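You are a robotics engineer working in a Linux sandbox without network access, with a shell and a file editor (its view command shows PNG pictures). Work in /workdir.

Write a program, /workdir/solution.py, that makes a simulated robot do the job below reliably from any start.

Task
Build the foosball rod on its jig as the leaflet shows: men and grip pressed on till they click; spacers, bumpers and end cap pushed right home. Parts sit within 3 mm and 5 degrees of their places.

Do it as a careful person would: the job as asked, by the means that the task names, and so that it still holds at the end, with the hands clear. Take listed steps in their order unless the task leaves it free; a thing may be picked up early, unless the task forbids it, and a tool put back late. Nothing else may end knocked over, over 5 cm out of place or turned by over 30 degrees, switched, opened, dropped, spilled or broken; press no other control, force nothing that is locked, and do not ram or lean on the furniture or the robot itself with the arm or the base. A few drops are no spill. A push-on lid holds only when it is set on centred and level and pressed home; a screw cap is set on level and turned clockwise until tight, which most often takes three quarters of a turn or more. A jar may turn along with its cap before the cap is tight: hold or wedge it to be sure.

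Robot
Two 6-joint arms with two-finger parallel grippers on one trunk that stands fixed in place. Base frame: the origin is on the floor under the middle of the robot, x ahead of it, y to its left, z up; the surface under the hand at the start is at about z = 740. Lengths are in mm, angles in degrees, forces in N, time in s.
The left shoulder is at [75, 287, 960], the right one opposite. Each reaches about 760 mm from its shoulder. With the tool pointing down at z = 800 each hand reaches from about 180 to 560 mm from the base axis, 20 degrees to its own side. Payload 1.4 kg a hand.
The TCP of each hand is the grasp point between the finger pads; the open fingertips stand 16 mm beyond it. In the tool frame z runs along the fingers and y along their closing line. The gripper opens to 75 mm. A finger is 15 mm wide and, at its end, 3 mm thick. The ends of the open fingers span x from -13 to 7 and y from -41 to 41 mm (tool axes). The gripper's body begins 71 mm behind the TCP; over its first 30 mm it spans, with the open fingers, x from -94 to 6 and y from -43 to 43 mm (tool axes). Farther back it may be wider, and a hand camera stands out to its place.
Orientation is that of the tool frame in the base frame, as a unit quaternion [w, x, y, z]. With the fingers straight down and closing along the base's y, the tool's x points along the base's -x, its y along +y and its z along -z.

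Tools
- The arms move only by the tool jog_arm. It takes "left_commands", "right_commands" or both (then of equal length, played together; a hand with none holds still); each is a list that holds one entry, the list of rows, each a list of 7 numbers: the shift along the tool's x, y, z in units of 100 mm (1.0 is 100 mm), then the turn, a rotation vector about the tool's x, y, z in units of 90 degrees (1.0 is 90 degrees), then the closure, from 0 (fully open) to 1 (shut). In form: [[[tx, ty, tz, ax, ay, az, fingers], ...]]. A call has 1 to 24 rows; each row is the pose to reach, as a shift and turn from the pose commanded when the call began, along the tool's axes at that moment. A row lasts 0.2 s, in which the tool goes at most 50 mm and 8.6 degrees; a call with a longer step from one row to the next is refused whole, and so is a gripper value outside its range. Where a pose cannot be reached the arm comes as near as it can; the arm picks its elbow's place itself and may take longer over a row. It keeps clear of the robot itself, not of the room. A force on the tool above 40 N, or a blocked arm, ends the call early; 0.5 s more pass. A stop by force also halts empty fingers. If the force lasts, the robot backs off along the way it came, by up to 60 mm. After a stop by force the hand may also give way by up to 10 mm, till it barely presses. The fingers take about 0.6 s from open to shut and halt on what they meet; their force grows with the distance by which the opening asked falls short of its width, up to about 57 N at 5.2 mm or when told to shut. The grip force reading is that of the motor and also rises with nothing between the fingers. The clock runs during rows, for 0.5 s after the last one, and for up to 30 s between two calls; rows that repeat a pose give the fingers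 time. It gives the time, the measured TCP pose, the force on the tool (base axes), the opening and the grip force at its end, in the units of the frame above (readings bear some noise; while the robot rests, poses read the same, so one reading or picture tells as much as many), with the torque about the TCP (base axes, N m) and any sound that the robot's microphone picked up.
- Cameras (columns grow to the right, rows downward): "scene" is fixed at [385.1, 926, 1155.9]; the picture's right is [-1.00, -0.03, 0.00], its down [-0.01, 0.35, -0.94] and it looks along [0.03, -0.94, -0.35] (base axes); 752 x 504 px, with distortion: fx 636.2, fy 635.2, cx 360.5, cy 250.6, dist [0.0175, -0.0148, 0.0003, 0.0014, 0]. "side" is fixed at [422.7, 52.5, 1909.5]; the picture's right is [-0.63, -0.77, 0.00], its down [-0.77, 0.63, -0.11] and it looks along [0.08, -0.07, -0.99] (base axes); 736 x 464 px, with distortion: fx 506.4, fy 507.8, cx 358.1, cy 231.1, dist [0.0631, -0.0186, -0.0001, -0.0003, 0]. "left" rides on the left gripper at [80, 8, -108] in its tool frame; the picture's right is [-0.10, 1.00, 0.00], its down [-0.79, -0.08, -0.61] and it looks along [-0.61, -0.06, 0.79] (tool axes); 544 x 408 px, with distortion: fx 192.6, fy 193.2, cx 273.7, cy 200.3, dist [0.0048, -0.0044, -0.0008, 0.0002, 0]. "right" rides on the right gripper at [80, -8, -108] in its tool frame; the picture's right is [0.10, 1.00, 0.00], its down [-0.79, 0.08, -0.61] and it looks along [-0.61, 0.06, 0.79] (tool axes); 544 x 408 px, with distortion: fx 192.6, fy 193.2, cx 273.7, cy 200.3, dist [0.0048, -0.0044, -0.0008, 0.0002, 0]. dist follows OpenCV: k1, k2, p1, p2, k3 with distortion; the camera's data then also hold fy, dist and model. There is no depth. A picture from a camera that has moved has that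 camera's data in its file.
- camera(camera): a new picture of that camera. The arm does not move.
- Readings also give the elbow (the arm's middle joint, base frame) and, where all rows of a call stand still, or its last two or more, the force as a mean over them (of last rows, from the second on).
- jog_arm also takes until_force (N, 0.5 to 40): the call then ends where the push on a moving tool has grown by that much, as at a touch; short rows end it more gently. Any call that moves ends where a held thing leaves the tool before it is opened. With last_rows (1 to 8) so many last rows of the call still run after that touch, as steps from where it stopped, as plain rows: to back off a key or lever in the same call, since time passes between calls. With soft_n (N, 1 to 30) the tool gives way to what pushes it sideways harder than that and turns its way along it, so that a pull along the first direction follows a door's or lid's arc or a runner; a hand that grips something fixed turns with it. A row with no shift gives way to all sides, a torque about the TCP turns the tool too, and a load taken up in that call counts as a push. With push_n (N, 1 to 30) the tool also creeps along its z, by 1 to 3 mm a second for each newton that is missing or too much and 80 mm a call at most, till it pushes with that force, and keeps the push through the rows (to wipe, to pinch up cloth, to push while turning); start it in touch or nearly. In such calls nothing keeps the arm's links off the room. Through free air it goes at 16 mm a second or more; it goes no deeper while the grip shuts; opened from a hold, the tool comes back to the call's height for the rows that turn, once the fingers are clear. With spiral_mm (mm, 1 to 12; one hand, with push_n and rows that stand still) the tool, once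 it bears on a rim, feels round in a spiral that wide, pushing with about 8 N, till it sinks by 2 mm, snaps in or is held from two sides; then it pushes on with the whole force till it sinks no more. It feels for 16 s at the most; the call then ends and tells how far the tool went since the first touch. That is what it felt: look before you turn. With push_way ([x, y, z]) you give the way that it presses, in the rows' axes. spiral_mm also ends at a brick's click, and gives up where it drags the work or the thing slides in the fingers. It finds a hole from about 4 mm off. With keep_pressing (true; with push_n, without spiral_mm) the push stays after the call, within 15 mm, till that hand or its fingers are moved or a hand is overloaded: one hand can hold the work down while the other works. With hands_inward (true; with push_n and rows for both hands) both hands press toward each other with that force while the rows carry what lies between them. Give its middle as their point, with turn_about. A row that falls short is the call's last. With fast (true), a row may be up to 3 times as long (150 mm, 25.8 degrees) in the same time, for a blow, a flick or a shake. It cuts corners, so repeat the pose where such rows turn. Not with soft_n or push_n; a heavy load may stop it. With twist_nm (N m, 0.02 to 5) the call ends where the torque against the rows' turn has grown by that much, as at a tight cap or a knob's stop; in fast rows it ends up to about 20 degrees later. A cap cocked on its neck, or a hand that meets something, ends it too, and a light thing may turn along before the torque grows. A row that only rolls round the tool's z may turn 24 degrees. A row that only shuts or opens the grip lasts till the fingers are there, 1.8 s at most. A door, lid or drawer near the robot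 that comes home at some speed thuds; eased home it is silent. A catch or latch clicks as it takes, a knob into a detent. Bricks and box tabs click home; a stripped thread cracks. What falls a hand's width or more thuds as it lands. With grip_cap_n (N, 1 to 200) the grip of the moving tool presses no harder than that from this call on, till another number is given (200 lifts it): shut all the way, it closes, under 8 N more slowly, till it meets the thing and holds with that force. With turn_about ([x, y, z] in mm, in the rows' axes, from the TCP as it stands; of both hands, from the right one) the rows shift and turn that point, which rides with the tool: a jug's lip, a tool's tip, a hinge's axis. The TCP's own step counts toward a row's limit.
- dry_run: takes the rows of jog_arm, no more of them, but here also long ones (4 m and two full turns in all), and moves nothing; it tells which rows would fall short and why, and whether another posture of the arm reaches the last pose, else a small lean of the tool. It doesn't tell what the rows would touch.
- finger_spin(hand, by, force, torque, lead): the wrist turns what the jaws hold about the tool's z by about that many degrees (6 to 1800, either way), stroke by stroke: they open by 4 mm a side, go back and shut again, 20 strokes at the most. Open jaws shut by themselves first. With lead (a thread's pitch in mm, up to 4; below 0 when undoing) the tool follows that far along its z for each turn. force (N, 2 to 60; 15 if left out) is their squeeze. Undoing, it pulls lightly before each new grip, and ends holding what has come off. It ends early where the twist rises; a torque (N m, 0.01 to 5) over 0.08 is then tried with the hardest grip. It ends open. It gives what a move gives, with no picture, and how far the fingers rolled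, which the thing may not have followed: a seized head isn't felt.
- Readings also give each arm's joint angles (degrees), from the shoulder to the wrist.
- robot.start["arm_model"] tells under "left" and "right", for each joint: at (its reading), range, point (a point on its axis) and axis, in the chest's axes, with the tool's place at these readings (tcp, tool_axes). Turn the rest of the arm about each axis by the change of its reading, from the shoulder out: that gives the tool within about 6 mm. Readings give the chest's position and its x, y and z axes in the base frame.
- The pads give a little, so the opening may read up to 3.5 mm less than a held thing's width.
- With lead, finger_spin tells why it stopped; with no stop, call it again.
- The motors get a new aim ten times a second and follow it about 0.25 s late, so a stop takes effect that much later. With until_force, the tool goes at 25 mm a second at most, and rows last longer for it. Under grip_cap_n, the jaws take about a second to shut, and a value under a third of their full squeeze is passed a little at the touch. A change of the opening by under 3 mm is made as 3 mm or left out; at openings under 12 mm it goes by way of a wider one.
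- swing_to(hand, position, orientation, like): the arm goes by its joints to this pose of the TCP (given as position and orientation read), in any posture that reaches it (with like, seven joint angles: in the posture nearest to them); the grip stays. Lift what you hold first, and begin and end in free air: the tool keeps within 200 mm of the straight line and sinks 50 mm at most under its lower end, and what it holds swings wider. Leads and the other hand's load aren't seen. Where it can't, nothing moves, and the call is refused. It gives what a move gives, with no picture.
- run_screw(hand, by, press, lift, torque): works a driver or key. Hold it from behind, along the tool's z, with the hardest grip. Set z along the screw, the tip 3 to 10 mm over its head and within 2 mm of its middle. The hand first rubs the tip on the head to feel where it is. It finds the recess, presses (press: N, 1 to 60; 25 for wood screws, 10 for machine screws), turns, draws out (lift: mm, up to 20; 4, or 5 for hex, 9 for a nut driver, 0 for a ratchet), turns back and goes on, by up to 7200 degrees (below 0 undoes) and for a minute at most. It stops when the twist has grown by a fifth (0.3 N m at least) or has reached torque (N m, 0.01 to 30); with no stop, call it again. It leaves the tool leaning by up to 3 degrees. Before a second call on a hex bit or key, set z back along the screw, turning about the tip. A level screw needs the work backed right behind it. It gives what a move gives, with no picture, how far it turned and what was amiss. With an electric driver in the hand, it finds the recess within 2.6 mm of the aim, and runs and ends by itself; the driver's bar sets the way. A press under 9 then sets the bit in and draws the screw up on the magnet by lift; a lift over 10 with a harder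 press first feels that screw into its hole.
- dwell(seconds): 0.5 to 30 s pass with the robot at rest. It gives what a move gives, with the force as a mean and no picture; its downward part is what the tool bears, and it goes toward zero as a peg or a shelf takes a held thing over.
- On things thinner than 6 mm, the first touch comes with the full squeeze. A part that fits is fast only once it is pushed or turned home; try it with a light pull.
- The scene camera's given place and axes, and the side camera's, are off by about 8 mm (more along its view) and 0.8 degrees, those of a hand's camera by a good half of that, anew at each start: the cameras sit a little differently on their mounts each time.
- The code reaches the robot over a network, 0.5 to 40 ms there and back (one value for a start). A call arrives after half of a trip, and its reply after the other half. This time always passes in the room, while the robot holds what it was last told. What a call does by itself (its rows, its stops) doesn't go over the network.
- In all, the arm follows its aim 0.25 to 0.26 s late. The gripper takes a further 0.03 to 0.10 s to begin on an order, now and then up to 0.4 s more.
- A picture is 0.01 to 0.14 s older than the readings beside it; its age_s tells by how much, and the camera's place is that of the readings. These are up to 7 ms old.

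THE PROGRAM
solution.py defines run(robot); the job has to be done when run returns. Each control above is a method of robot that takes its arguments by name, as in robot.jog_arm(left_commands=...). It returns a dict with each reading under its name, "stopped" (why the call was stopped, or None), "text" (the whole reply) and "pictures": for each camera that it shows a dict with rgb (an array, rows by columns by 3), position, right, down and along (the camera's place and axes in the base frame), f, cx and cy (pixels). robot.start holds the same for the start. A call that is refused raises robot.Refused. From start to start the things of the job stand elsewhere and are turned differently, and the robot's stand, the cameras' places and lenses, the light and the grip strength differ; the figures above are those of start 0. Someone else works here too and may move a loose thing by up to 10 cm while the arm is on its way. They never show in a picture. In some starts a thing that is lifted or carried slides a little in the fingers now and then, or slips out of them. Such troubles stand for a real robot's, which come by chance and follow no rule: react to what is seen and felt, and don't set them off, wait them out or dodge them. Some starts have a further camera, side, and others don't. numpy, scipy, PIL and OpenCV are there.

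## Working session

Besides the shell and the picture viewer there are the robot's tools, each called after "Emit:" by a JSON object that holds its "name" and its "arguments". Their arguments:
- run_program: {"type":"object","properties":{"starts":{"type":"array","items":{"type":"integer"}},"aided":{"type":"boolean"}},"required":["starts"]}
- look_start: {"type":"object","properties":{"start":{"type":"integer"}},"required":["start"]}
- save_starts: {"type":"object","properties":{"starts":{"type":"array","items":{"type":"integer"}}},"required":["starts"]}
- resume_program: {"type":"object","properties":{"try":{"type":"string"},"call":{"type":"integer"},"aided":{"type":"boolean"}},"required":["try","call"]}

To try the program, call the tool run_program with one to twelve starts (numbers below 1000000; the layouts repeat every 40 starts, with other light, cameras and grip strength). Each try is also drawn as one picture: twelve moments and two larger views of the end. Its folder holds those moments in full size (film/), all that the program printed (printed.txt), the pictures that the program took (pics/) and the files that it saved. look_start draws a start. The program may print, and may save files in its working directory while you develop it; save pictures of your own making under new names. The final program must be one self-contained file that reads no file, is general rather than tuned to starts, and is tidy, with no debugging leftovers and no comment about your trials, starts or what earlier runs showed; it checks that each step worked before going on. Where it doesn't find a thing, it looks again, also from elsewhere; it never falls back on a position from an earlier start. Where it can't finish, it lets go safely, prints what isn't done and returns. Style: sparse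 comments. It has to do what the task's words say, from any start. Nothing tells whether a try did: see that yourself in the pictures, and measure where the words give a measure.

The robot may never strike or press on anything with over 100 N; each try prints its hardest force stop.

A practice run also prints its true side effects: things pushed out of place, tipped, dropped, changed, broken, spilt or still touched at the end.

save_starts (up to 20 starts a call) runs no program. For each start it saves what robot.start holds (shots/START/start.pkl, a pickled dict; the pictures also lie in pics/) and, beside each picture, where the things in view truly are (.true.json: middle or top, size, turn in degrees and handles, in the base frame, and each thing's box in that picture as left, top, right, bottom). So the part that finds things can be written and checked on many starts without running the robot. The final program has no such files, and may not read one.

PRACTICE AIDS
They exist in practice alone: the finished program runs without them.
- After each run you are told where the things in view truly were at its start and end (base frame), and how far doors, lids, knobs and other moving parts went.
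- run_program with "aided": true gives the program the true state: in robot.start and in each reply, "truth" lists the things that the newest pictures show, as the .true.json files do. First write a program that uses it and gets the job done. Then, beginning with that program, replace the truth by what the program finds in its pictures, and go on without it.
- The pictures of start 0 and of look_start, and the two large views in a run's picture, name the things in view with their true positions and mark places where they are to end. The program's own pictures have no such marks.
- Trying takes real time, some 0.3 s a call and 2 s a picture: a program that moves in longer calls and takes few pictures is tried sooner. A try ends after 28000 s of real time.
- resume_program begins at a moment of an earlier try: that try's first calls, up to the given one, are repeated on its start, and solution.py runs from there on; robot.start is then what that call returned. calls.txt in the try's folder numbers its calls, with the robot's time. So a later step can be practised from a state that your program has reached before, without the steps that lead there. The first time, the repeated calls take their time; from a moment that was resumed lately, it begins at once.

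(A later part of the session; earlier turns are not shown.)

Emit:
{"name": "run_program", "arguments": {"starts": [24,27]}}

```text
start 24: the program ran to its end; ended at 204 s after 152 calls; force stops 0; side effects: none; picture: runs/007_start24/film.png
truly, at the start (base frame, mm): plain man shell middle [349.0, 551.0, 747.0], turned 161.0 degrees; plain man shell middle [386.0, 286.0, 747.0], turned -107.0 degrees; plain man shell middle [390.0, 174.0, 747.0], turned -94.0 degrees; plain man shell middle [393.0, 120.0, 747.0], turned -90.0 degrees; plain man shell middle [395.0, 65.0, 747.0], turned -97.0 degrees; spare foosball rod middle [629.0, 20.0, 770.0], turned 0.0 degrees; spacer ring middle [360.0, 385.0, 769.0], turned 180.0 degrees; rod bumper middle [360.0, 448.0, 769.0], turned 142.0 degrees; rod end cap middle [424.0, 415.0, 768.0], turned 90.0 degrees; spacer ring middle [360.0, -345.0, 769.0], turned 0.0 degrees; rod bumper middle [360.0, -400.0, 769.0], turned 24.0 degrees; striped man shell middle [391.0, 3.0, 747.0], turned -86.0 degrees; striped man shell middle [380.0, -55.0, 747.0], turned -90.0 degrees; striped man shell middle [382.0, -174.0, 747.0], turned 82.0 degrees; striped man shell middle [382.0, -262.0, 747.0], turned 96.0 degrees; striped man shell middle [555.0, -379.0, 747.0], turned 43.0 degrees
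truly, at the end (base frame, mm): plain man shell middle [349.0, 551.0, 747.0], turned 161.0 degrees; plain man shell middle [386.0, 286.0, 747.0], turned -107.0 degrees; plain man shell middle [390.0, 174.0, 747.0], turned -94.0 degrees; plain man shell middle [393.0, 120.0, 747.0], turned -90.0 degrees; plain man shell middle [395.0, 65.0, 747.0], turned -97.0 degrees; spare foosball rod middle [629.0, 20.0, 770.0], turned 0.0 degrees; spacer ring middle [360.0, 385.0, 769.0], turned 180.0 degrees; rod bumper middle [360.0, 448.0, 769.0], turned 142.0 degrees; rod end cap middle [424.0, 415.0, 768.0], turned 90.0 degrees; spacer ring middle [360.0, -345.0, 769.0], turned 0.0 degrees; rod bumper middle [360.0, -400.0, 769.0], turned 24.0 degrees; striped man shell middle [391.0, 3.0, 747.0], turned -86.0 degrees; striped man shell middle [380.0, -55.0, 747.0], turned -90.0 degrees; striped man shell middle [382.0, -174.0, 747.0], turned 82.0 degrees; striped man shell middle [382.0, -262.0, 747.0], turned 96.0 degrees; striped man shell middle [555.0, -379.0, 747.0], turned 43.0 degrees
[0.76 0.45 3.17]
   dither [ 0.19 -0.05  0.61] [0.82 0.57 1.81]
   dither2 [-0.38  0.2   0.58] [0.7  0.84 0.73]
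   above [ 0.49 -0.03  3.58] [0.45 0.71 0.98]
   ilc [2.71 1.25 1.21 0.88 0.96] [1.22 0.43 0.68 0.41 0.47]
near go [ 0.1   1.6  -1.1   0.15  0.22  0.1 ] [[0.2, 1.6, -0.9], [0.2, 1.6, -0.9], [0.1, 1.6, -0.9]]
   plain [0.11 0.04 1.06] [0.7  0.6  2.17]
   hold [-0.03 -0.02  0.94] [0.72 0.58 2.23]
   dither [-0.43  0.25  0.17] [0.86 0.64 1.46]
   dither2 [ 0.19  0.18 -0.08] [1.32 0.84 0.55]
   above [1.03 0.42 2.71] [0.78 0.83 0.71]
   ilc [2.13 1.15 1.06 1.19 0.88] [0.6  0.45 0.54 0.56 0.39]
770 [561.6 440.9 773.4] [-0.18, 0.13, 0.54] None
767 [562.3 440.7 771.3] [-0.24, -0.21, 0.23] None
764 [561.7 441.2 767.8] [0.13, -0.35, 0.66] None
761 [561.3 440.4 764.2] [-0.34, 0.21, 0.62] None
758 [561.6 440.5 760.4] [-0.06, 0.09, 0.48] None
755 [561.4 441.  758.1] [-0.5, 0.29, 0.15] None
752 [561.4 441.3 757.4] [-0.86, -0.23, 1.69] None
749 [561.4 441.4 757.1] [-2.1, -0.23, 3.3] None
746 [561.5 441.  756.9] [-3.27, -0.54, 5.19] None
743 [561.4 441.3 756.9] [-4.19, -0.67, 5.88] None
740 [561.5 440.9 756.6] [-4.44, -0.67, 8.24] None
737 [561.5 440.9 756.5] [-5.44, -1.29, 8.92] None
740 [561.6 440.9 756.7] [-4.41, -0.97, 7.84] None
745 [561.6 440.8 757.1] [-2.64, -0.8, 5.52] None
750 [561.6 440.8 757.4] [-1.44, -0.04, 3.56] None
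755 [561.6 440.5 757.5] [-0.73, -0.65, 0.95] None
760 [561.2 441.  757.9] [0.22, -0.36, -0.32] None
765 [559.4 439.4 761.2] [0.46, 0.16, -0.62] None
770 [558.9 439.7 765.8] [0.61, -0.23, -0.47] None
[560.4 439.5 757.8] time: 202.4
left_position: [560.4, 439.5, 757.8]
left_orientation: [0.302, 0.0, 0.953, 0.0]
left_ft_force: [0.6, 0.1, 0.0]
left_torque: [-0.04, -0.03, 0.0]
left_gripper_width: 0.0
left_gripper_force: 38.0
left_joint angles: [-17.6, 49.2, 0.0, 91.6, 5.4, 80.0, -14.5]
left_elbow: [269.9, 366.1, 1132.8]
right_position: [314.4, -105.8, 970.1]
right_orientation: [-0.005, -0.002, 1.0, 0.0]
right_ft_force: [-0.3, 0.1, 0.3]
right_torque: [-0.01, -0.01, 0.01]
right_gripper_width: 75.1
right_gripper_force: 0.1
right_joint angles: [32.9, 19.0, 0.0, 84.7, 76.8, 89.7, 32.7]
right_elbow: [148.9, -242.1, 1209.9]
left joints allow a turn about the tool's z of: [100.0, -130.0]
chest position: [0.1, 0.2, 960.0]
chest axes: [[1.0, 0.0, 0.0], [0.0, 1.0, 0.0], [0.0, 0.0, 1.0]]
stopped in row 11 (left hand): the force on the tool changed by as much as was asked; the commanded pose now lies on the row's line, 
[-1.4 -1.2 -7.  -0.1  0.6 -0. ]

start 27: the program ran to its end; ended at 201 s after 152 calls; force stops 0; side effects: none; picture: runs/007_start27/film.png
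truly, at the start (base frame, mm): plain man shell middle [498.0, 442.0, 747.0], turned 137.0 degrees; plain man shell middle [335.0, 242.0, 747.0], turned 134.0 degrees; plain man shell middle [536.0, 352.0, 747.0], turned -95.0 degrees; plain man shell middle [382.0, 144.0, 747.0], turned -83.0 degrees; plain man shell middle [374.0, 71.0, 747.0], turned 108.0 degrees; spare foosball rod middle [629.0, 20.0, 770.0], turned 0.0 degrees; spacer ring middle [360.0, 385.0, 769.0], turned 180.0 degrees; rod bumper middle [468.0, 458.0, 754.0], turned 4.0 degrees; rod end cap middle [401.0, 402.0, 756.0], turned 177.0 degrees; spacer ring middle [360.0, -345.0, 769.0], turned 0.0 degrees; rod bumper middle [361.0, -368.0, 757.0], turned -75.0 degrees; striped man shell middle [381.0, -23.0, 747.0], turned -79.0 degrees; striped man shell middle [383.0, -88.0, 747.0], turned -92.0 degrees; striped man shell middle [380.0, -141.0, 747.0], turned -90.0 degrees; striped man shell middle [337.0, -438.0, 747.0], turned 38.0 degrees; striped man shell middle [364.0, -245.0, 747.0], turned 180.0 degrees
truly, at the end (base frame, mm): plain man shell middle [498.0, 442.0, 747.0], turned 137.0 degrees; plain man shell middle [335.0, 242.0, 747.0], turned 134.0 degrees; plain man shell middle [536.0, 352.0, 747.0], turned -95.0 degrees; plain man shell middle [382.0, 144.0, 747.0], turned -83.0 degrees; plain man shell middle [374.0, 71.0, 747.0], turned 108.0 degrees; spare foosball rod middle [629.0, 20.0, 770.0], turned 0.0 degrees; spacer ring middle [360.0, 385.0, 769.0], turned 180.0 degrees; rod bumper middle [468.0, 458.0, 754.0], turned 4.0 degrees; rod end cap middle [401.0, 402.0, 756.0], turned 177.0 degrees; spacer ring middle [360.0, -345.0, 769.0], turned 0.0 degrees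; rod bumper middle [361.0, -368.0, 757.0], turned -75.0 degrees; striped man shell middle [381.0, -23.0, 747.0], turned -79.0 degrees; striped man shell middle [383.0, -88.0, 747.0], turned -92.0 degrees; striped man shell middle [380.0, -141.0, 747.0], turned -90.0 degrees; striped man shell middle [337.0, -438.0, 747.0], turned 38.0 degrees; striped man shell middle [364.0, -245.0, 747.0], turned 180.0 degrees
73] [0.94 0.31 2.78]
   dither [ 0.08  0.05 -0.3 ] [0.57 0.32 0.33]
   dither2 [ 0.1   0.14 -0.25] [0.32 0.69 0.92]
   above [0.82 0.46 3.48] [0.32 0.85 0.32]
   ilc [2.56 1.22 0.98 0.73 0.58] [1.53 0.73 0.6  0.4  0.19]
near go [ 1.    0.   -0.4   0.32  0.05  0.04] [[0.2, 0.2, -1.0], [0.2, 0.2, -1.0], [0.2, 0.2, -1.0]]
   plain [0.04 0.49 0.19] [0.54 0.59 1.33]
   hold [0.04 0.36 0.26] [0.54 0.64 1.36]
   dither [-0.7  -0.   -1.33] [0.66 0.65 0.67]
   dither2 [ 0.41  0.23 -0.11] [0.51 0.9  0.64]
   above [0.88 0.63 2.01] [0.46 0.56 0.42]
   ilc [1.8  1.35 1.02 0.94 1.35] [0.61 0.17 0.23 0.3  0.57]
770 [560.7 440.8 772.9] [-0.26, -0.46, 0.84] None
767 [560.9 441.  769.6] [-0.13, -0.24, 0.49] None
764 [560.8 441.  766.3] [0.08, 0.03, 0.23] None
761 [560.  440.8 762.5] [-0.52, -0.14, 0.26] None
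758 [561.2 440.6 760.2] [-0.49, -0.15, 0.48] None
755 [561.4 441.  757.4] [0.02, -0.02, 0.22] None
752 [561.7 441.9 756.6] [-1.51, -0.12, 1.51] None
749 [561.7 441.6 756.2] [-2.1, -0.55, 3.16] None
746 [561.8 441.6 756.1] [-2.86, -0.54, 4.48] None
743 [561.8 441.6 755.9] [-3.94, -1.08, 5.94] None
740 [561.8 441.6 755.6] [-5.37, -1.32, 7.49] None
737 [561.7 441.3 755.5] [-6.2, -1.2, 9.14] None
740 [561.7 441.2 755.7] [-5.4, -1.28, 7.63] None
745 [561.8 441.3 756.2] [-3.76, -0.4, 5.89] None
750 [561.8 441.2 756.6] [-1.57, -0.11, 3.01] None
755 [561.7 441.2 756.9] [-0.28, -0.02, 0.64] None
760 [560.7 441.1 757.1] [0.03, -0.18, -0.42] None
765 [559.2 440.7 760.4] [-0.52, -0.2, -0.16] None
770 [559.2 440.1 765.2] [-0.03, 0.16, -0.58] None
[560.8 441.  756.8] time: 199.6
left_position: [560.8, 441.0, 756.8]
left_orientation: [0.301, 0.0, 0.954, -0.001]
left_ft_force: [-0.1, -0.8, 0.9]
left_torque: [0.02, 0.06, 0.02]
left_gripper_width: 0.0
left_gripper_force: 45.4
left_joint angles: [-17.8, 49.5, 0.0, 91.1, 5.7, 79.8, -14.7]
left_elbow: [269.7, 367.1, 1131.1]
right_position: [308.8, -125.2, 970.4]
right_orientation: [-0.001, -0.001, 1.0, 0.002]
right_ft_force: [-0.4, 0.0, 0.2]
right_torque: [0.03, -0.02, 0.03]
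right_gripper_width: 74.9
right_gripper_force: 0.1
right_joint angles: [30.7, 15.0, 0.0, 89.7, 75.2, 89.8, 30.7]
right_elbow: [136.4, -255.0, 1215.1]
left joints allow a turn about the tool's z of: [100.0, -130.0]
chest position: [0.1, 0.2, 959.9]
chest axes: [[1.0, 0.0, 0.0], [0.0, 1.0, 0.0], [0.0, 0.0, 1.0]]
stopped in row 12 (left hand): the force on the tool changed by as much as was asked; the commanded pose now lies on the row's l
[-2.3 -0.9 -5.3 -0.1  0.3 -0.1]
```

```bash
ls -l --time-style=full-iso /workdir/runs/*/calls.txt /workdir/runs/*/solution.py | tail -4
```

```text
-rw-r--r-- 1 agent agent 2853 1970-01-01 00:00:00.000000000 +0000 /workdir/runs/007_start24/calls.txt
-rw-r--r-- 1 agent agent 6150 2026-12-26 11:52:25.691354510 +0000 /workdir/runs/007_start24/solution.py
-rw-r--r-- 1 agent agent 2851 1970-01-01 00:00:00.000000000 +0000 /workdir/runs/007_start27/calls.txt
-rw-r--r-- 1 agent agent 6150 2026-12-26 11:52:25.818968463 +0000 /workdir/runs/007_start27/solution.py
```

```bash
cd /workdir; ls; ls dev runs; cat dev/a_base.py; cat dev/c_kin.py
```

```text
crop.py
dev
mont.py
pics
runs
shots
solution.py
start0
v
dev:
a_base.py
b_vision.py
ba.py
ba1.pkl
c_kin.py
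dbg.py
env.py
ex1.py
ex2.py
ex3.py
ex4.py
geo.py
kin.py
rect.py
t1.py
t2.py
t3.py
t4.py
t5.py
t6.py
t7.py

runs:
003_start28
004_start28
005_start28
006_start24
007_start24
007_start27
"""Builds the foosball rod on its jig with two soft arms, guided by edge fits of known shapes."""
import itertools

import cv2
import numpy as np
from scipy import ndimage
from scipy.spatial import ConvexHull
from scipy.spatial.transform import Rotation

EX, EY, EZ = np.eye(3)
DOWN = np.diag([-1.0, 1.0, -1.0])
HANDS = ("left", "right")
SIDE = {"left": 1, "right": -1}
norm = np.linalg.norm


# ---------------------------------------------------------------- poses (mm, degrees)

def turn(vector):
    return cv2.Rodrigues(np.radians(np.asarray(vector, float)))[0]


def rotvec(R):
    return np.degrees(Rotation.from_matrix(R[:3, :3]).as_rotvec())


def rx(a):
    return turn(EX * a)


def ry(a):
    return turn(EY * a)


def rz(a):
    return turn(EZ * a)


def pose(p=(0, 0, 0), R=None):
    M = np.eye(4)
    M[:3, 3] = p
    if R is not None:
        M[:3, :3] = R
    return M


def inv(M):
    return pose(-M[:3, :3].T @ M[:3, 3], M[:3, :3].T)


def carry(M, points):
    return np.asarray(points, float) @ M[:3, :3].T + M[:3, 3]


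def shifted(M, d):
    return pose(M[:3, 3] + d, M[:3, :3])


def twist(x, centre):
    """The motion that shifts by x[:3] and turns by x[3:] about centre."""
    R = turn(x[3:6])
    return pose(centre + x[:3] - R @ centre, R)


def gap(A, B):
    """Shift and turn, in world axes, that take pose B to pose A."""
    return np.r_[A[:3, 3] - B[:3, 3], rotvec(A[:3, :3] @ B[:3, :3].T)]


def nudged(M, x):
    return twist(np.asarray(x, float), M[:3, 3]) @ M


def unit(v):
    return v / np.maximum(norm(v, axis=-1, keepdims=True), 1e-9)


def heading(v):
    return np.degrees(np.arctan2(v[1], v[0]))


def wrap(a):
    return (a + 180) % 360 - 180


def skew(v):
    return np.array([[0, -v[2], v[1]], [v[2], 0, -v[0]], [-v[1], v[0], 0]])


def recentre(old, new):
    """Maps a twist about one centre to the same motion about another."""
    A = np.eye(6)
    A[:3, 3:] = -skew(np.radians(new - old))
    return A


def spread(shift, angle, axes=None):
    """Covariance of a twist from its standard deviations along the given axes."""
    A = np.kron(np.eye(2), np.eye(3) if axes is None else axes[:3, :3])
    return A @ np.diag(np.r_[np.broadcast_to(shift, 3), np.broadcast_to(angle, 3)] ** 2) @ A.T


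# ---------------------------------------------------------------- arm kinematics

LIMITS = np.array([[-140, 140], [-80, 112], [20, 170], [-86, 86], [6, 174], [-116, 116]])


def links(q, s):
    """Frames of the six joints and of the tool, in the base frame; s is 1 for the left arm, -1 for the right."""
    steps = (pose([60, 300 * s, 960], rz(-s * q[0])), pose([20, 0, 0], ry(q[1])), pose([0, 0, 264], ry(q[2] - 90)),
             pose([245, 0, 60], ry(q[3])), pose([74, 0, 0], rz(s * (q[4] - 90))), pose([35.3, 0, 0], rx(-s * q[5])),
             pose([131, 0, -44], ry(90)))
    return list(itertools.accumulate(steps, np.matmul))


def joints(M, s):
    """Joint angles, elbow up, for a tool pose, and the mm of reach to spare."""
    wrist = carry(M, [-44, 0, -166.3]) - [60, 300 * s, 960]
    yaw = heading(wrist)
    R = rz(-yaw) @ M[:3, :3]
    pitch, swing = heading([R[0, 2], -R[2, 2]]), np.degrees(np.arcsin(np.clip(R[1, 2], -1, 1)))
    x = np.hypot(*wrist[:2]) - 20 - 74 * np.cos(np.radians(pitch))
    z = wrist[2] + 74 * np.sin(np.radians(pitch))
    d, fore = np.hypot(x, z), np.hypot(245, 60)
    bend = np.degrees(np.arccos(np.clip((d * d - 264 ** 2 - fore ** 2) / (2 * 264 * fore), -1, 1)))
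    shoulder = heading([z, x]) - heading([264 + fore * np.cos(np.radians(bend)), fore * np.sin(np.radians(bend))])
    elbow = bend + heading([245, 60])
    roll = (ry(pitch) @ rz(swing)).T @ R[:, 1]
    return np.array([-s * yaw, shoulder, elbow, wrap(pitch - shoulder - elbow + 90), 90 + s * swing,
                     -s * heading(roll[1:])]), 264 + fore - d
```

```bash
cd /workdir; cat dev/b_vision.py
```

```text
# ---------------------------------------------------------------- shapes and their edges

TABLE, WOOD, RED, WHITE, BLACK, STEEL, FINGER = range(7)


def box(x0, x1, y0, y1, z0, z1):
    return np.array(list(itertools.product((x0, x1), (y0, y1), (z0, z1))), float)


def circle(r, x, n=24):
    a = np.arange(n) * 2 * np.pi / n
    return np.c_[np.full(n, float(x)), r * np.cos(a), r * np.sin(a)]


def cylinder(r, x0, x1, n=24):
    return np.r_[circle(r, x0, n), circle(r, x1, n)]


class Shape:
    """Convex parts as (corners, material) and flat marks as (corners, normal, material)."""

    def __init__(self, parts, marks=(), step=1.5):
        corners, edges, planes, first = [], [], [], []
        count = 0
        for points, _ in parts:
            hull = ConvexHull(points)
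            n = hull.equations[:, :3]
            first.append(sum(map(len, planes)))
            planes.append(hull.equations[np.unique(np.round(hull.equations, 3) + 0.0, axis=0, return_index=True)[1]])
            for i, (simplex, others) in enumerate(zip(hull.simplices, hull.neighbors)):
                for k, j in enumerate(others):
                    if j > i and n[i] @ n[j] < 0.9995:
                        edges.append((*(np.delete(simplex, k) + count), *n[i], *n[j], -1))
            corners.append(points)
            count += len(points)
        for points, normal, material in marks:
            edges += [(count + i, count + (i + 1) % len(points), *normal, *normal, material) for i in range(len(points))]
            corners.append(points)
            count += len(points)
        self.parts = [p for p, _ in parts]
        self.corners = np.vstack(corners)
        self.planes, self.first = np.vstack(planes).astype(np.float32), np.array(first)
        self.material = np.array([m for _, m in parts])
        self.middles = np.array([(p.min(0) + p.max(0)) / 2 for p in self.parts])
        self.radii = np.array([norm(p - c, axis=1).max() for p, c in zip(self.parts, self.middles)])
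        edges = np.array(edges)
        ends = edges[:, :2].astype(int)
        length = norm(self.corners[ends[:, 1]] - self.corners[ends[:, 0]], axis=1)
        pieces = np.ceil(length / step).astype(int)
        which = np.repeat(np.arange(len(edges)), pieces)
        self.ends = ends[which]
        self.share = np.concatenate([(np.arange(k) + 0.5) / k for k in pieces])[:, None]
        a, b = self.corners[self.ends[:, 0]], self.corners[self.ends[:, 1]]
        self.points, self.tangents = a + self.share * (b - a), unit(b - a)
        self.lengths = (length / pieces)[which]
        self.n1, self.n2, self.mark = edges[which, 2:5], edges[which, 5:8], edges[which, 8].astype(int)
        self.smooth = ((self.n1 * self.n2).sum(1) > 0.86) & (self.mark < 0)
        self.lot = np.arange(len(which)) * 0.618034 % 1

    def cast(self, eye, rays):
        """Distance, material and normal of the first hit of each unit ray."""
        best, material, normal = np.full(len(rays), np.inf), np.zeros(len(rays), int), np.zeros((len(rays), 3))
        to = self.middles - eye
        near = (to ** 2).sum(1) - np.maximum(rays @ to.T, 0) ** 2 < self.radii ** 2
        stops = np.r_[self.first[1:], len(self.planes)]
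        for k in np.flatnonzero(near.any(0)):
            i = np.flatnonzero(near[:, k])
            planes = self.planes[self.first[k]:stops[k]]
            slope = rays[i] @ planes[:, :3].T + 1e-12
            t = -(planes[:, :3] @ eye + planes[:, 3]) / slope
            entries = np.where(slope < 0, t, -np.inf)
            entry = entries.max(1)
            hit = (entry > 0) & (entry < np.where(slope > 0, t, np.inf).min(1)) & (entry < best[i])
            i = i[hit]
            best[i], material[i], normal[i] = entry[hit], self.material[k], planes[entries[hit].argmax(1), :3]
        return best, material, normal


def cast(bodies, eye, rays):
    best, material, normal = np.full(len(rays), np.inf), np.zeros(len(rays), int), np.tile(EZ, (len(rays), 1))
    for shape, M in bodies:
        t, m, n = shape.cast(carry(inv(M), eye), rays @ M[:3, :3])
        hit = t < best
        best[hit], material[hit], normal[hit] = t[hit], m[hit], n[hit] @ M[:3, :3].T
    return best, material, normal


class View:
    """A picture with its lens, the camera's pose and the channels in which edges are sought."""

    def __init__(self, picture):
        self.rgb = picture["rgb"]
        self.f = np.array([picture["f"], picture.get("fy", picture["f"])])
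        self.c = np.array([picture["cx"], picture["cy"]])
        self.dist = np.asarray(picture.get("dist", np.zeros(5)), float)
        u, _, v = np.linalg.svd(np.array([picture["right"], picture["down"], picture["along"]]).T)
        self.pose = pose(picture["position"], u @ v)
        self.size = np.array(self.rgb.shape[1::-1])
        r, g, b = np.moveaxis(cv2.GaussianBlur(self.rgb.astype(np.float32), (0, 0), 0.6), 2, 0)
        self.light = (r + g + b) / 3
        level = np.percentile(self.light, 70)
        self.bright = np.log(self.light + 0.6 * level)
        self.red = (r - 1.6 * g + 0.6 * b) / (r + 0.15 * level)
        self.warm = (r - b) / (self.light + 0.4 * level)
        self.blue = np.log(b + 0.6 * level)

    def project(self, points):
        p = carry(inv(self.pose), points)
        z = np.maximum(p[..., 2], 1e-3)
        x, y = np.clip(p[..., 0] / z, -2.5, 2.5), np.clip(p[..., 1] / z, -2.5, 2.5)
        k1, k2, p1, p2, k3 = self.dist
        s = np.minimum(x * x + y * y, 1.1 * ((self.size / self.f / 2) ** 2).sum())
        radial = 1 + s * (k1 + s * (k2 + s * k3))
        return np.stack([x * radial + 2 * p1 * x * y + p2 * (s + 2 * x * x),
                         y * radial + 2 * p2 * x * y + p1 * (s + 2 * y * y)], -1) * self.f + self.c

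    def rays(self, pixels):
        K = np.array([[self.f[0], 0, self.c[0]], [0, self.f[1], self.c[1]], [0, 0, 1]])
        xy = cv2.undistortPoints(np.asarray(pixels, float).reshape(-1, 1, 2), K, self.dist)[:, 0]
        return unit(np.c_[xy, np.ones(len(xy))]) @ self.pose[:3, :3].T

    def on_plane(self, pixels, z):
        d, eye = self.rays(pixels), self.pose[:3, 3]
        return eye + d * ((z - eye[2]) / np.minimum(d[:, 2], -1e-3))[:, None]

    def inside(self, pixels, margin=2):
        return ((pixels > margin) & (pixels < self.size - 1 - margin)).all(-1)

    def sample(self, channel, pixels):
        pixels = pixels.astype(np.float32).reshape(len(pixels), -1, 2)
        return cv2.remap(channel, pixels[..., 0], pixels[..., 1], cv2.INTER_LINEAR, borderMode=cv2.BORDER_REPLICATE)


class Edges:
    """The visible edge points of some bodies, with the material on either side of each."""

    def __init__(self, view, bodies, others=(), spacing=2.5, most=900):
        eye, found = view.pose[:3, 3], []
        for number, (shape, M) in enumerate(bodies):
            to_eye = carry(inv(M), eye) - shape.points
            a, b = (shape.n1 * to_eye).sum(1) > 0, (shape.n2 * to_eye).sum(1) > 0
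            i = np.flatnonzero(np.where(shape.smooth, a != b, a | b))
            p = carry(M, shape.points[i])
            uv = view.project(p)
            along = view.project(p + 0.2 * shape.tangents[i] @ M[:3, :3].T) - uv
            size = norm(along, axis=1) * 5 * shape.lengths[i]
            keep = view.inside(uv) & ((p - eye) @ view.pose[:3, 2] > 15)
            found.append(np.c_[p, uv, unit(along), shape.lot[i] / (size + 1e-9), shape.mark[i], i, i * 0 + number][keep])
        found = np.vstack(found)
        found = found[found[:, 7] < 1 / spacing]
        found = found[np.argsort(found[:, 7])[:int(most * 2.5)]]
        everything = list(bodies) + list(others)
        if len(found):
            depth = norm(found[:, :3] - eye, axis=1)
            found = found[cast(everything, eye, unit(found[:, :3] - eye))[0] > depth - 0.35]
        uv, across = found[:, 3:5], found[:, [6, 5]] * [1, -1]
        sides = np.zeros((len(found), 2), int)
        keep = np.zeros(len(found), bool)
        if len(found):
            (t0, m0, n0), (t1, m1, n1) = (cast(everything, eye, view.rays(uv + s * across)) for s in (-0.8, 0.8))
            mark = found[:, 8].astype(int)
            jump = np.abs(np.minimum(t0, 1e4) - np.minimum(t1, 1e4)) > 0.06 * norm(found[:, :3] - eye, axis=1)
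            keep = (m0 != m1) | ((n0 * n1).sum(1) < 0.85) | jump
            # Marks run anticlockwise round their normal, which tells the side they lie on.
            sides = np.c_[m0, np.where(mark >= 0, mark, m1)]
            keep = (keep | (mark >= 0)) & ~((sides[:, 0] >= BLACK) & (sides[:, 0] != STEEL) & np.isin(sides[:, 1], (BLACK, FINGER)))
        keep &= np.cumsum(keep) <= most
        self.points, self.uv, self.across, self.sides = found[keep, :3], uv[keep], across[keep], sides[keep]
        self.index, self.body = found[keep, 9].astype(int), found[keep, 10].astype(int)
        self.view = view

    def slopes(self, centre):
        """Pixels that each point moves across its edge per unit of twist about centre."""
        view = self.view
        p = carry(inv(view.pose), self.points)
        n = self.across * view.f
        g = np.c_[n, -(n * p[:, :2]).sum(1) / p[:, 2]] / p[:, 2:] @ view.pose[:3, :3].T
        return np.c_[g, np.radians(np.cross(self.points - centre, g))]

    def strengths(self, reach, step=0.5):
        """How much like its edge the picture is at each offset across it."""
        view = self.view
        t = np.arange(-reach - step, reach + 1.5 * step, step)
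        pixels = self.uv[:, None] + t[:, None] * self.across[:, None]
        along = self.across[:, None, ::-1] * [1, -1]

        def rise(channel, rows):
            v = sum(view.sample(channel, pixels[rows] + k * along[rows]) for k in (-1, 0, 1)) / 3
            return (v[:, 2:] - v[:, :-2]) / (2 * step)

        out = np.zeros((len(pixels), len(t) - 2), np.float32)
        open_rows = np.ones(len(pixels), bool)
        for materials, channel, sign, scale in (((BLACK, FINGER), view.bright, -1, 0.07), ((WHITE,), view.blue, 1, 0.1),
                                                ((RED,), view.red, 1, 0.05), ((STEEL,), view.warm, -1, 0.06)):
            side = np.isin(self.sides, materials).astype(int) @ [-1, 1]
            rows = open_rows & (side != 0)
            if rows.any():
                out[rows] = np.maximum(rise(channel, rows) * sign * side[rows, None], 0) / scale
            open_rows &= ~rows
        if open_rows.any():
            out[open_rows] = np.abs(rise(view.bright, open_rows)) / 0.035
        return t[1:-1], out * view.inside(pixels[:, 1:-1], 0)

    def peaks(self, reach):
        """Offsets and strengths of the edge-like peaks across each point, zero where there is none."""
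        t, s = self.strengths(reach + 0.5)
        a, b, c = s[:, :-2], s[:, 1:-1], s[:, 2:]
        top = (b > a) & (b >= c) & (b > 0.2)
        return t[1:-1] + 0.25 * (a - c) / np.minimum(a - 2 * b + c, -1e-6) * top, b * top


def match(offsets, strengths, expected, sigma):
    """Soft choice among the peaks: the offset to aim for and the weight that it deserves."""
    w = strengths ** 2 / (1 + strengths ** 1.5) * np.exp(-0.5 * ((offsets - expected[:, None]) / sigma) ** 2)
    total = w.sum(1)
    return (w * offsets).sum(1) / (total + 1e-9), total / (total + 0.35)


def search(edges, centre, cov, rng):
    """The twist within the prior that lays most edge points on edges, by narrowing random trials."""
    J = edges.slopes(centre)[:400]
    root = np.linalg.cholesky(cov + 1e-8 * np.eye(6))
    J = (J @ root).astype(np.float32)
    wide = np.percentile(norm(J, axis=1), 80)
    if wide < 0.7:
        return np.zeros(6)
    t, s = edges.strengths(min(np.ceil(3 * wide) + 2, 70))
    s = s[:400] ** 2 / (1 + s[:400] ** 2)
    s = s - ndimage.uniform_filter1d(s, 31, axis=1, mode="nearest") * 0.7
    rows = np.arange(len(s)) * len(t)
    trials, scale = rng.standard_normal((4000, 6)) * 1.2, 1.0
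    for _ in range(9):
        scale *= 0.6
        blur = max(1.0, wide * scale * 0.6)
        smooth = ndimage.gaussian_filter1d(s, blur, axis=1, mode="constant").ravel() * blur ** 0.5
        at = np.clip((trials.astype(np.float32) @ J.T - t[0]) * 2 + 0.5, 0, len(t) - 1).astype(np.int32)
        score = smooth[at + rows].sum(1) - 0.4 * (trials ** 2).sum(1)
        best = trials[np.argsort(-score)[:40]]
        if wide * scale < 0.3:
            break
        steps = (best[rng.integers(40, size=1200)] - best[rng.integers(40, size=1200)]) * 0.5
        trials = np.r_[best, best[rng.integers(40, size=1200)] + steps + rng.standard_normal((1200, 6)) * scale * 0.3]
    return root @ best[0]


class Fit:
    """Moves bodies as one, within a prior on their twist about centre, till their edges match the picture."""

    def __init__(self, view, bodies, centre, cov, others=(), riders=(), most=900, seek=True):
        rng = np.random.default_rng(0)
        prior = np.linalg.inv(cov + 1e-8 * np.eye(6))
        x, info = np.zeros(6), prior
        self.count, self.score = 0, 0.0
        left = cov
        for stage in range(0 if seek else 2, 4):
            M = twist(x, centre)
            edges = Edges(view, [(s, M @ P) for s, P in bodies], list(others) + [(s, M @ P) for s, P in riders], most=most)
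            self.count = len(edges.uv)
            if self.count < 12:
                self.score = 0.0
                break
            here = centre + x[:3]
            if stage < 2:
                x = x + search(edges, here, left, rng)
                J = edges.slopes(here)
                left = np.linalg.inv(prior + J.T @ J / len(J) / 2.5 ** 2)
                continue
            J = edges.slopes(here)
            offsets, strengths = edges.peaks(4)
            d = np.zeros(6)
            for sigma in (1.5, 1.2, 0.9, 0.7) if stage == 2 else (0.8, 0.6, 0.6):
                aim, w = match(offsets, strengths, J @ d, sigma)
                # Neighbouring points err together, so many of them count for few.
                k = w / (0.8 ** 2 + 0.002 * len(w))
                info = prior + J.T @ (J * k[:, None])
                d = np.linalg.solve(info, J.T @ (k * aim) - prior @ x)
            x = x + d
            self.score, self.edges, self.weights = w.mean(), edges, w
        self.x, self.move, self.cov, self.info = x, twist(x, centre), np.linalg.inv(info), info - prior
        self.surprise = float(np.sqrt(x @ prior @ x))
```

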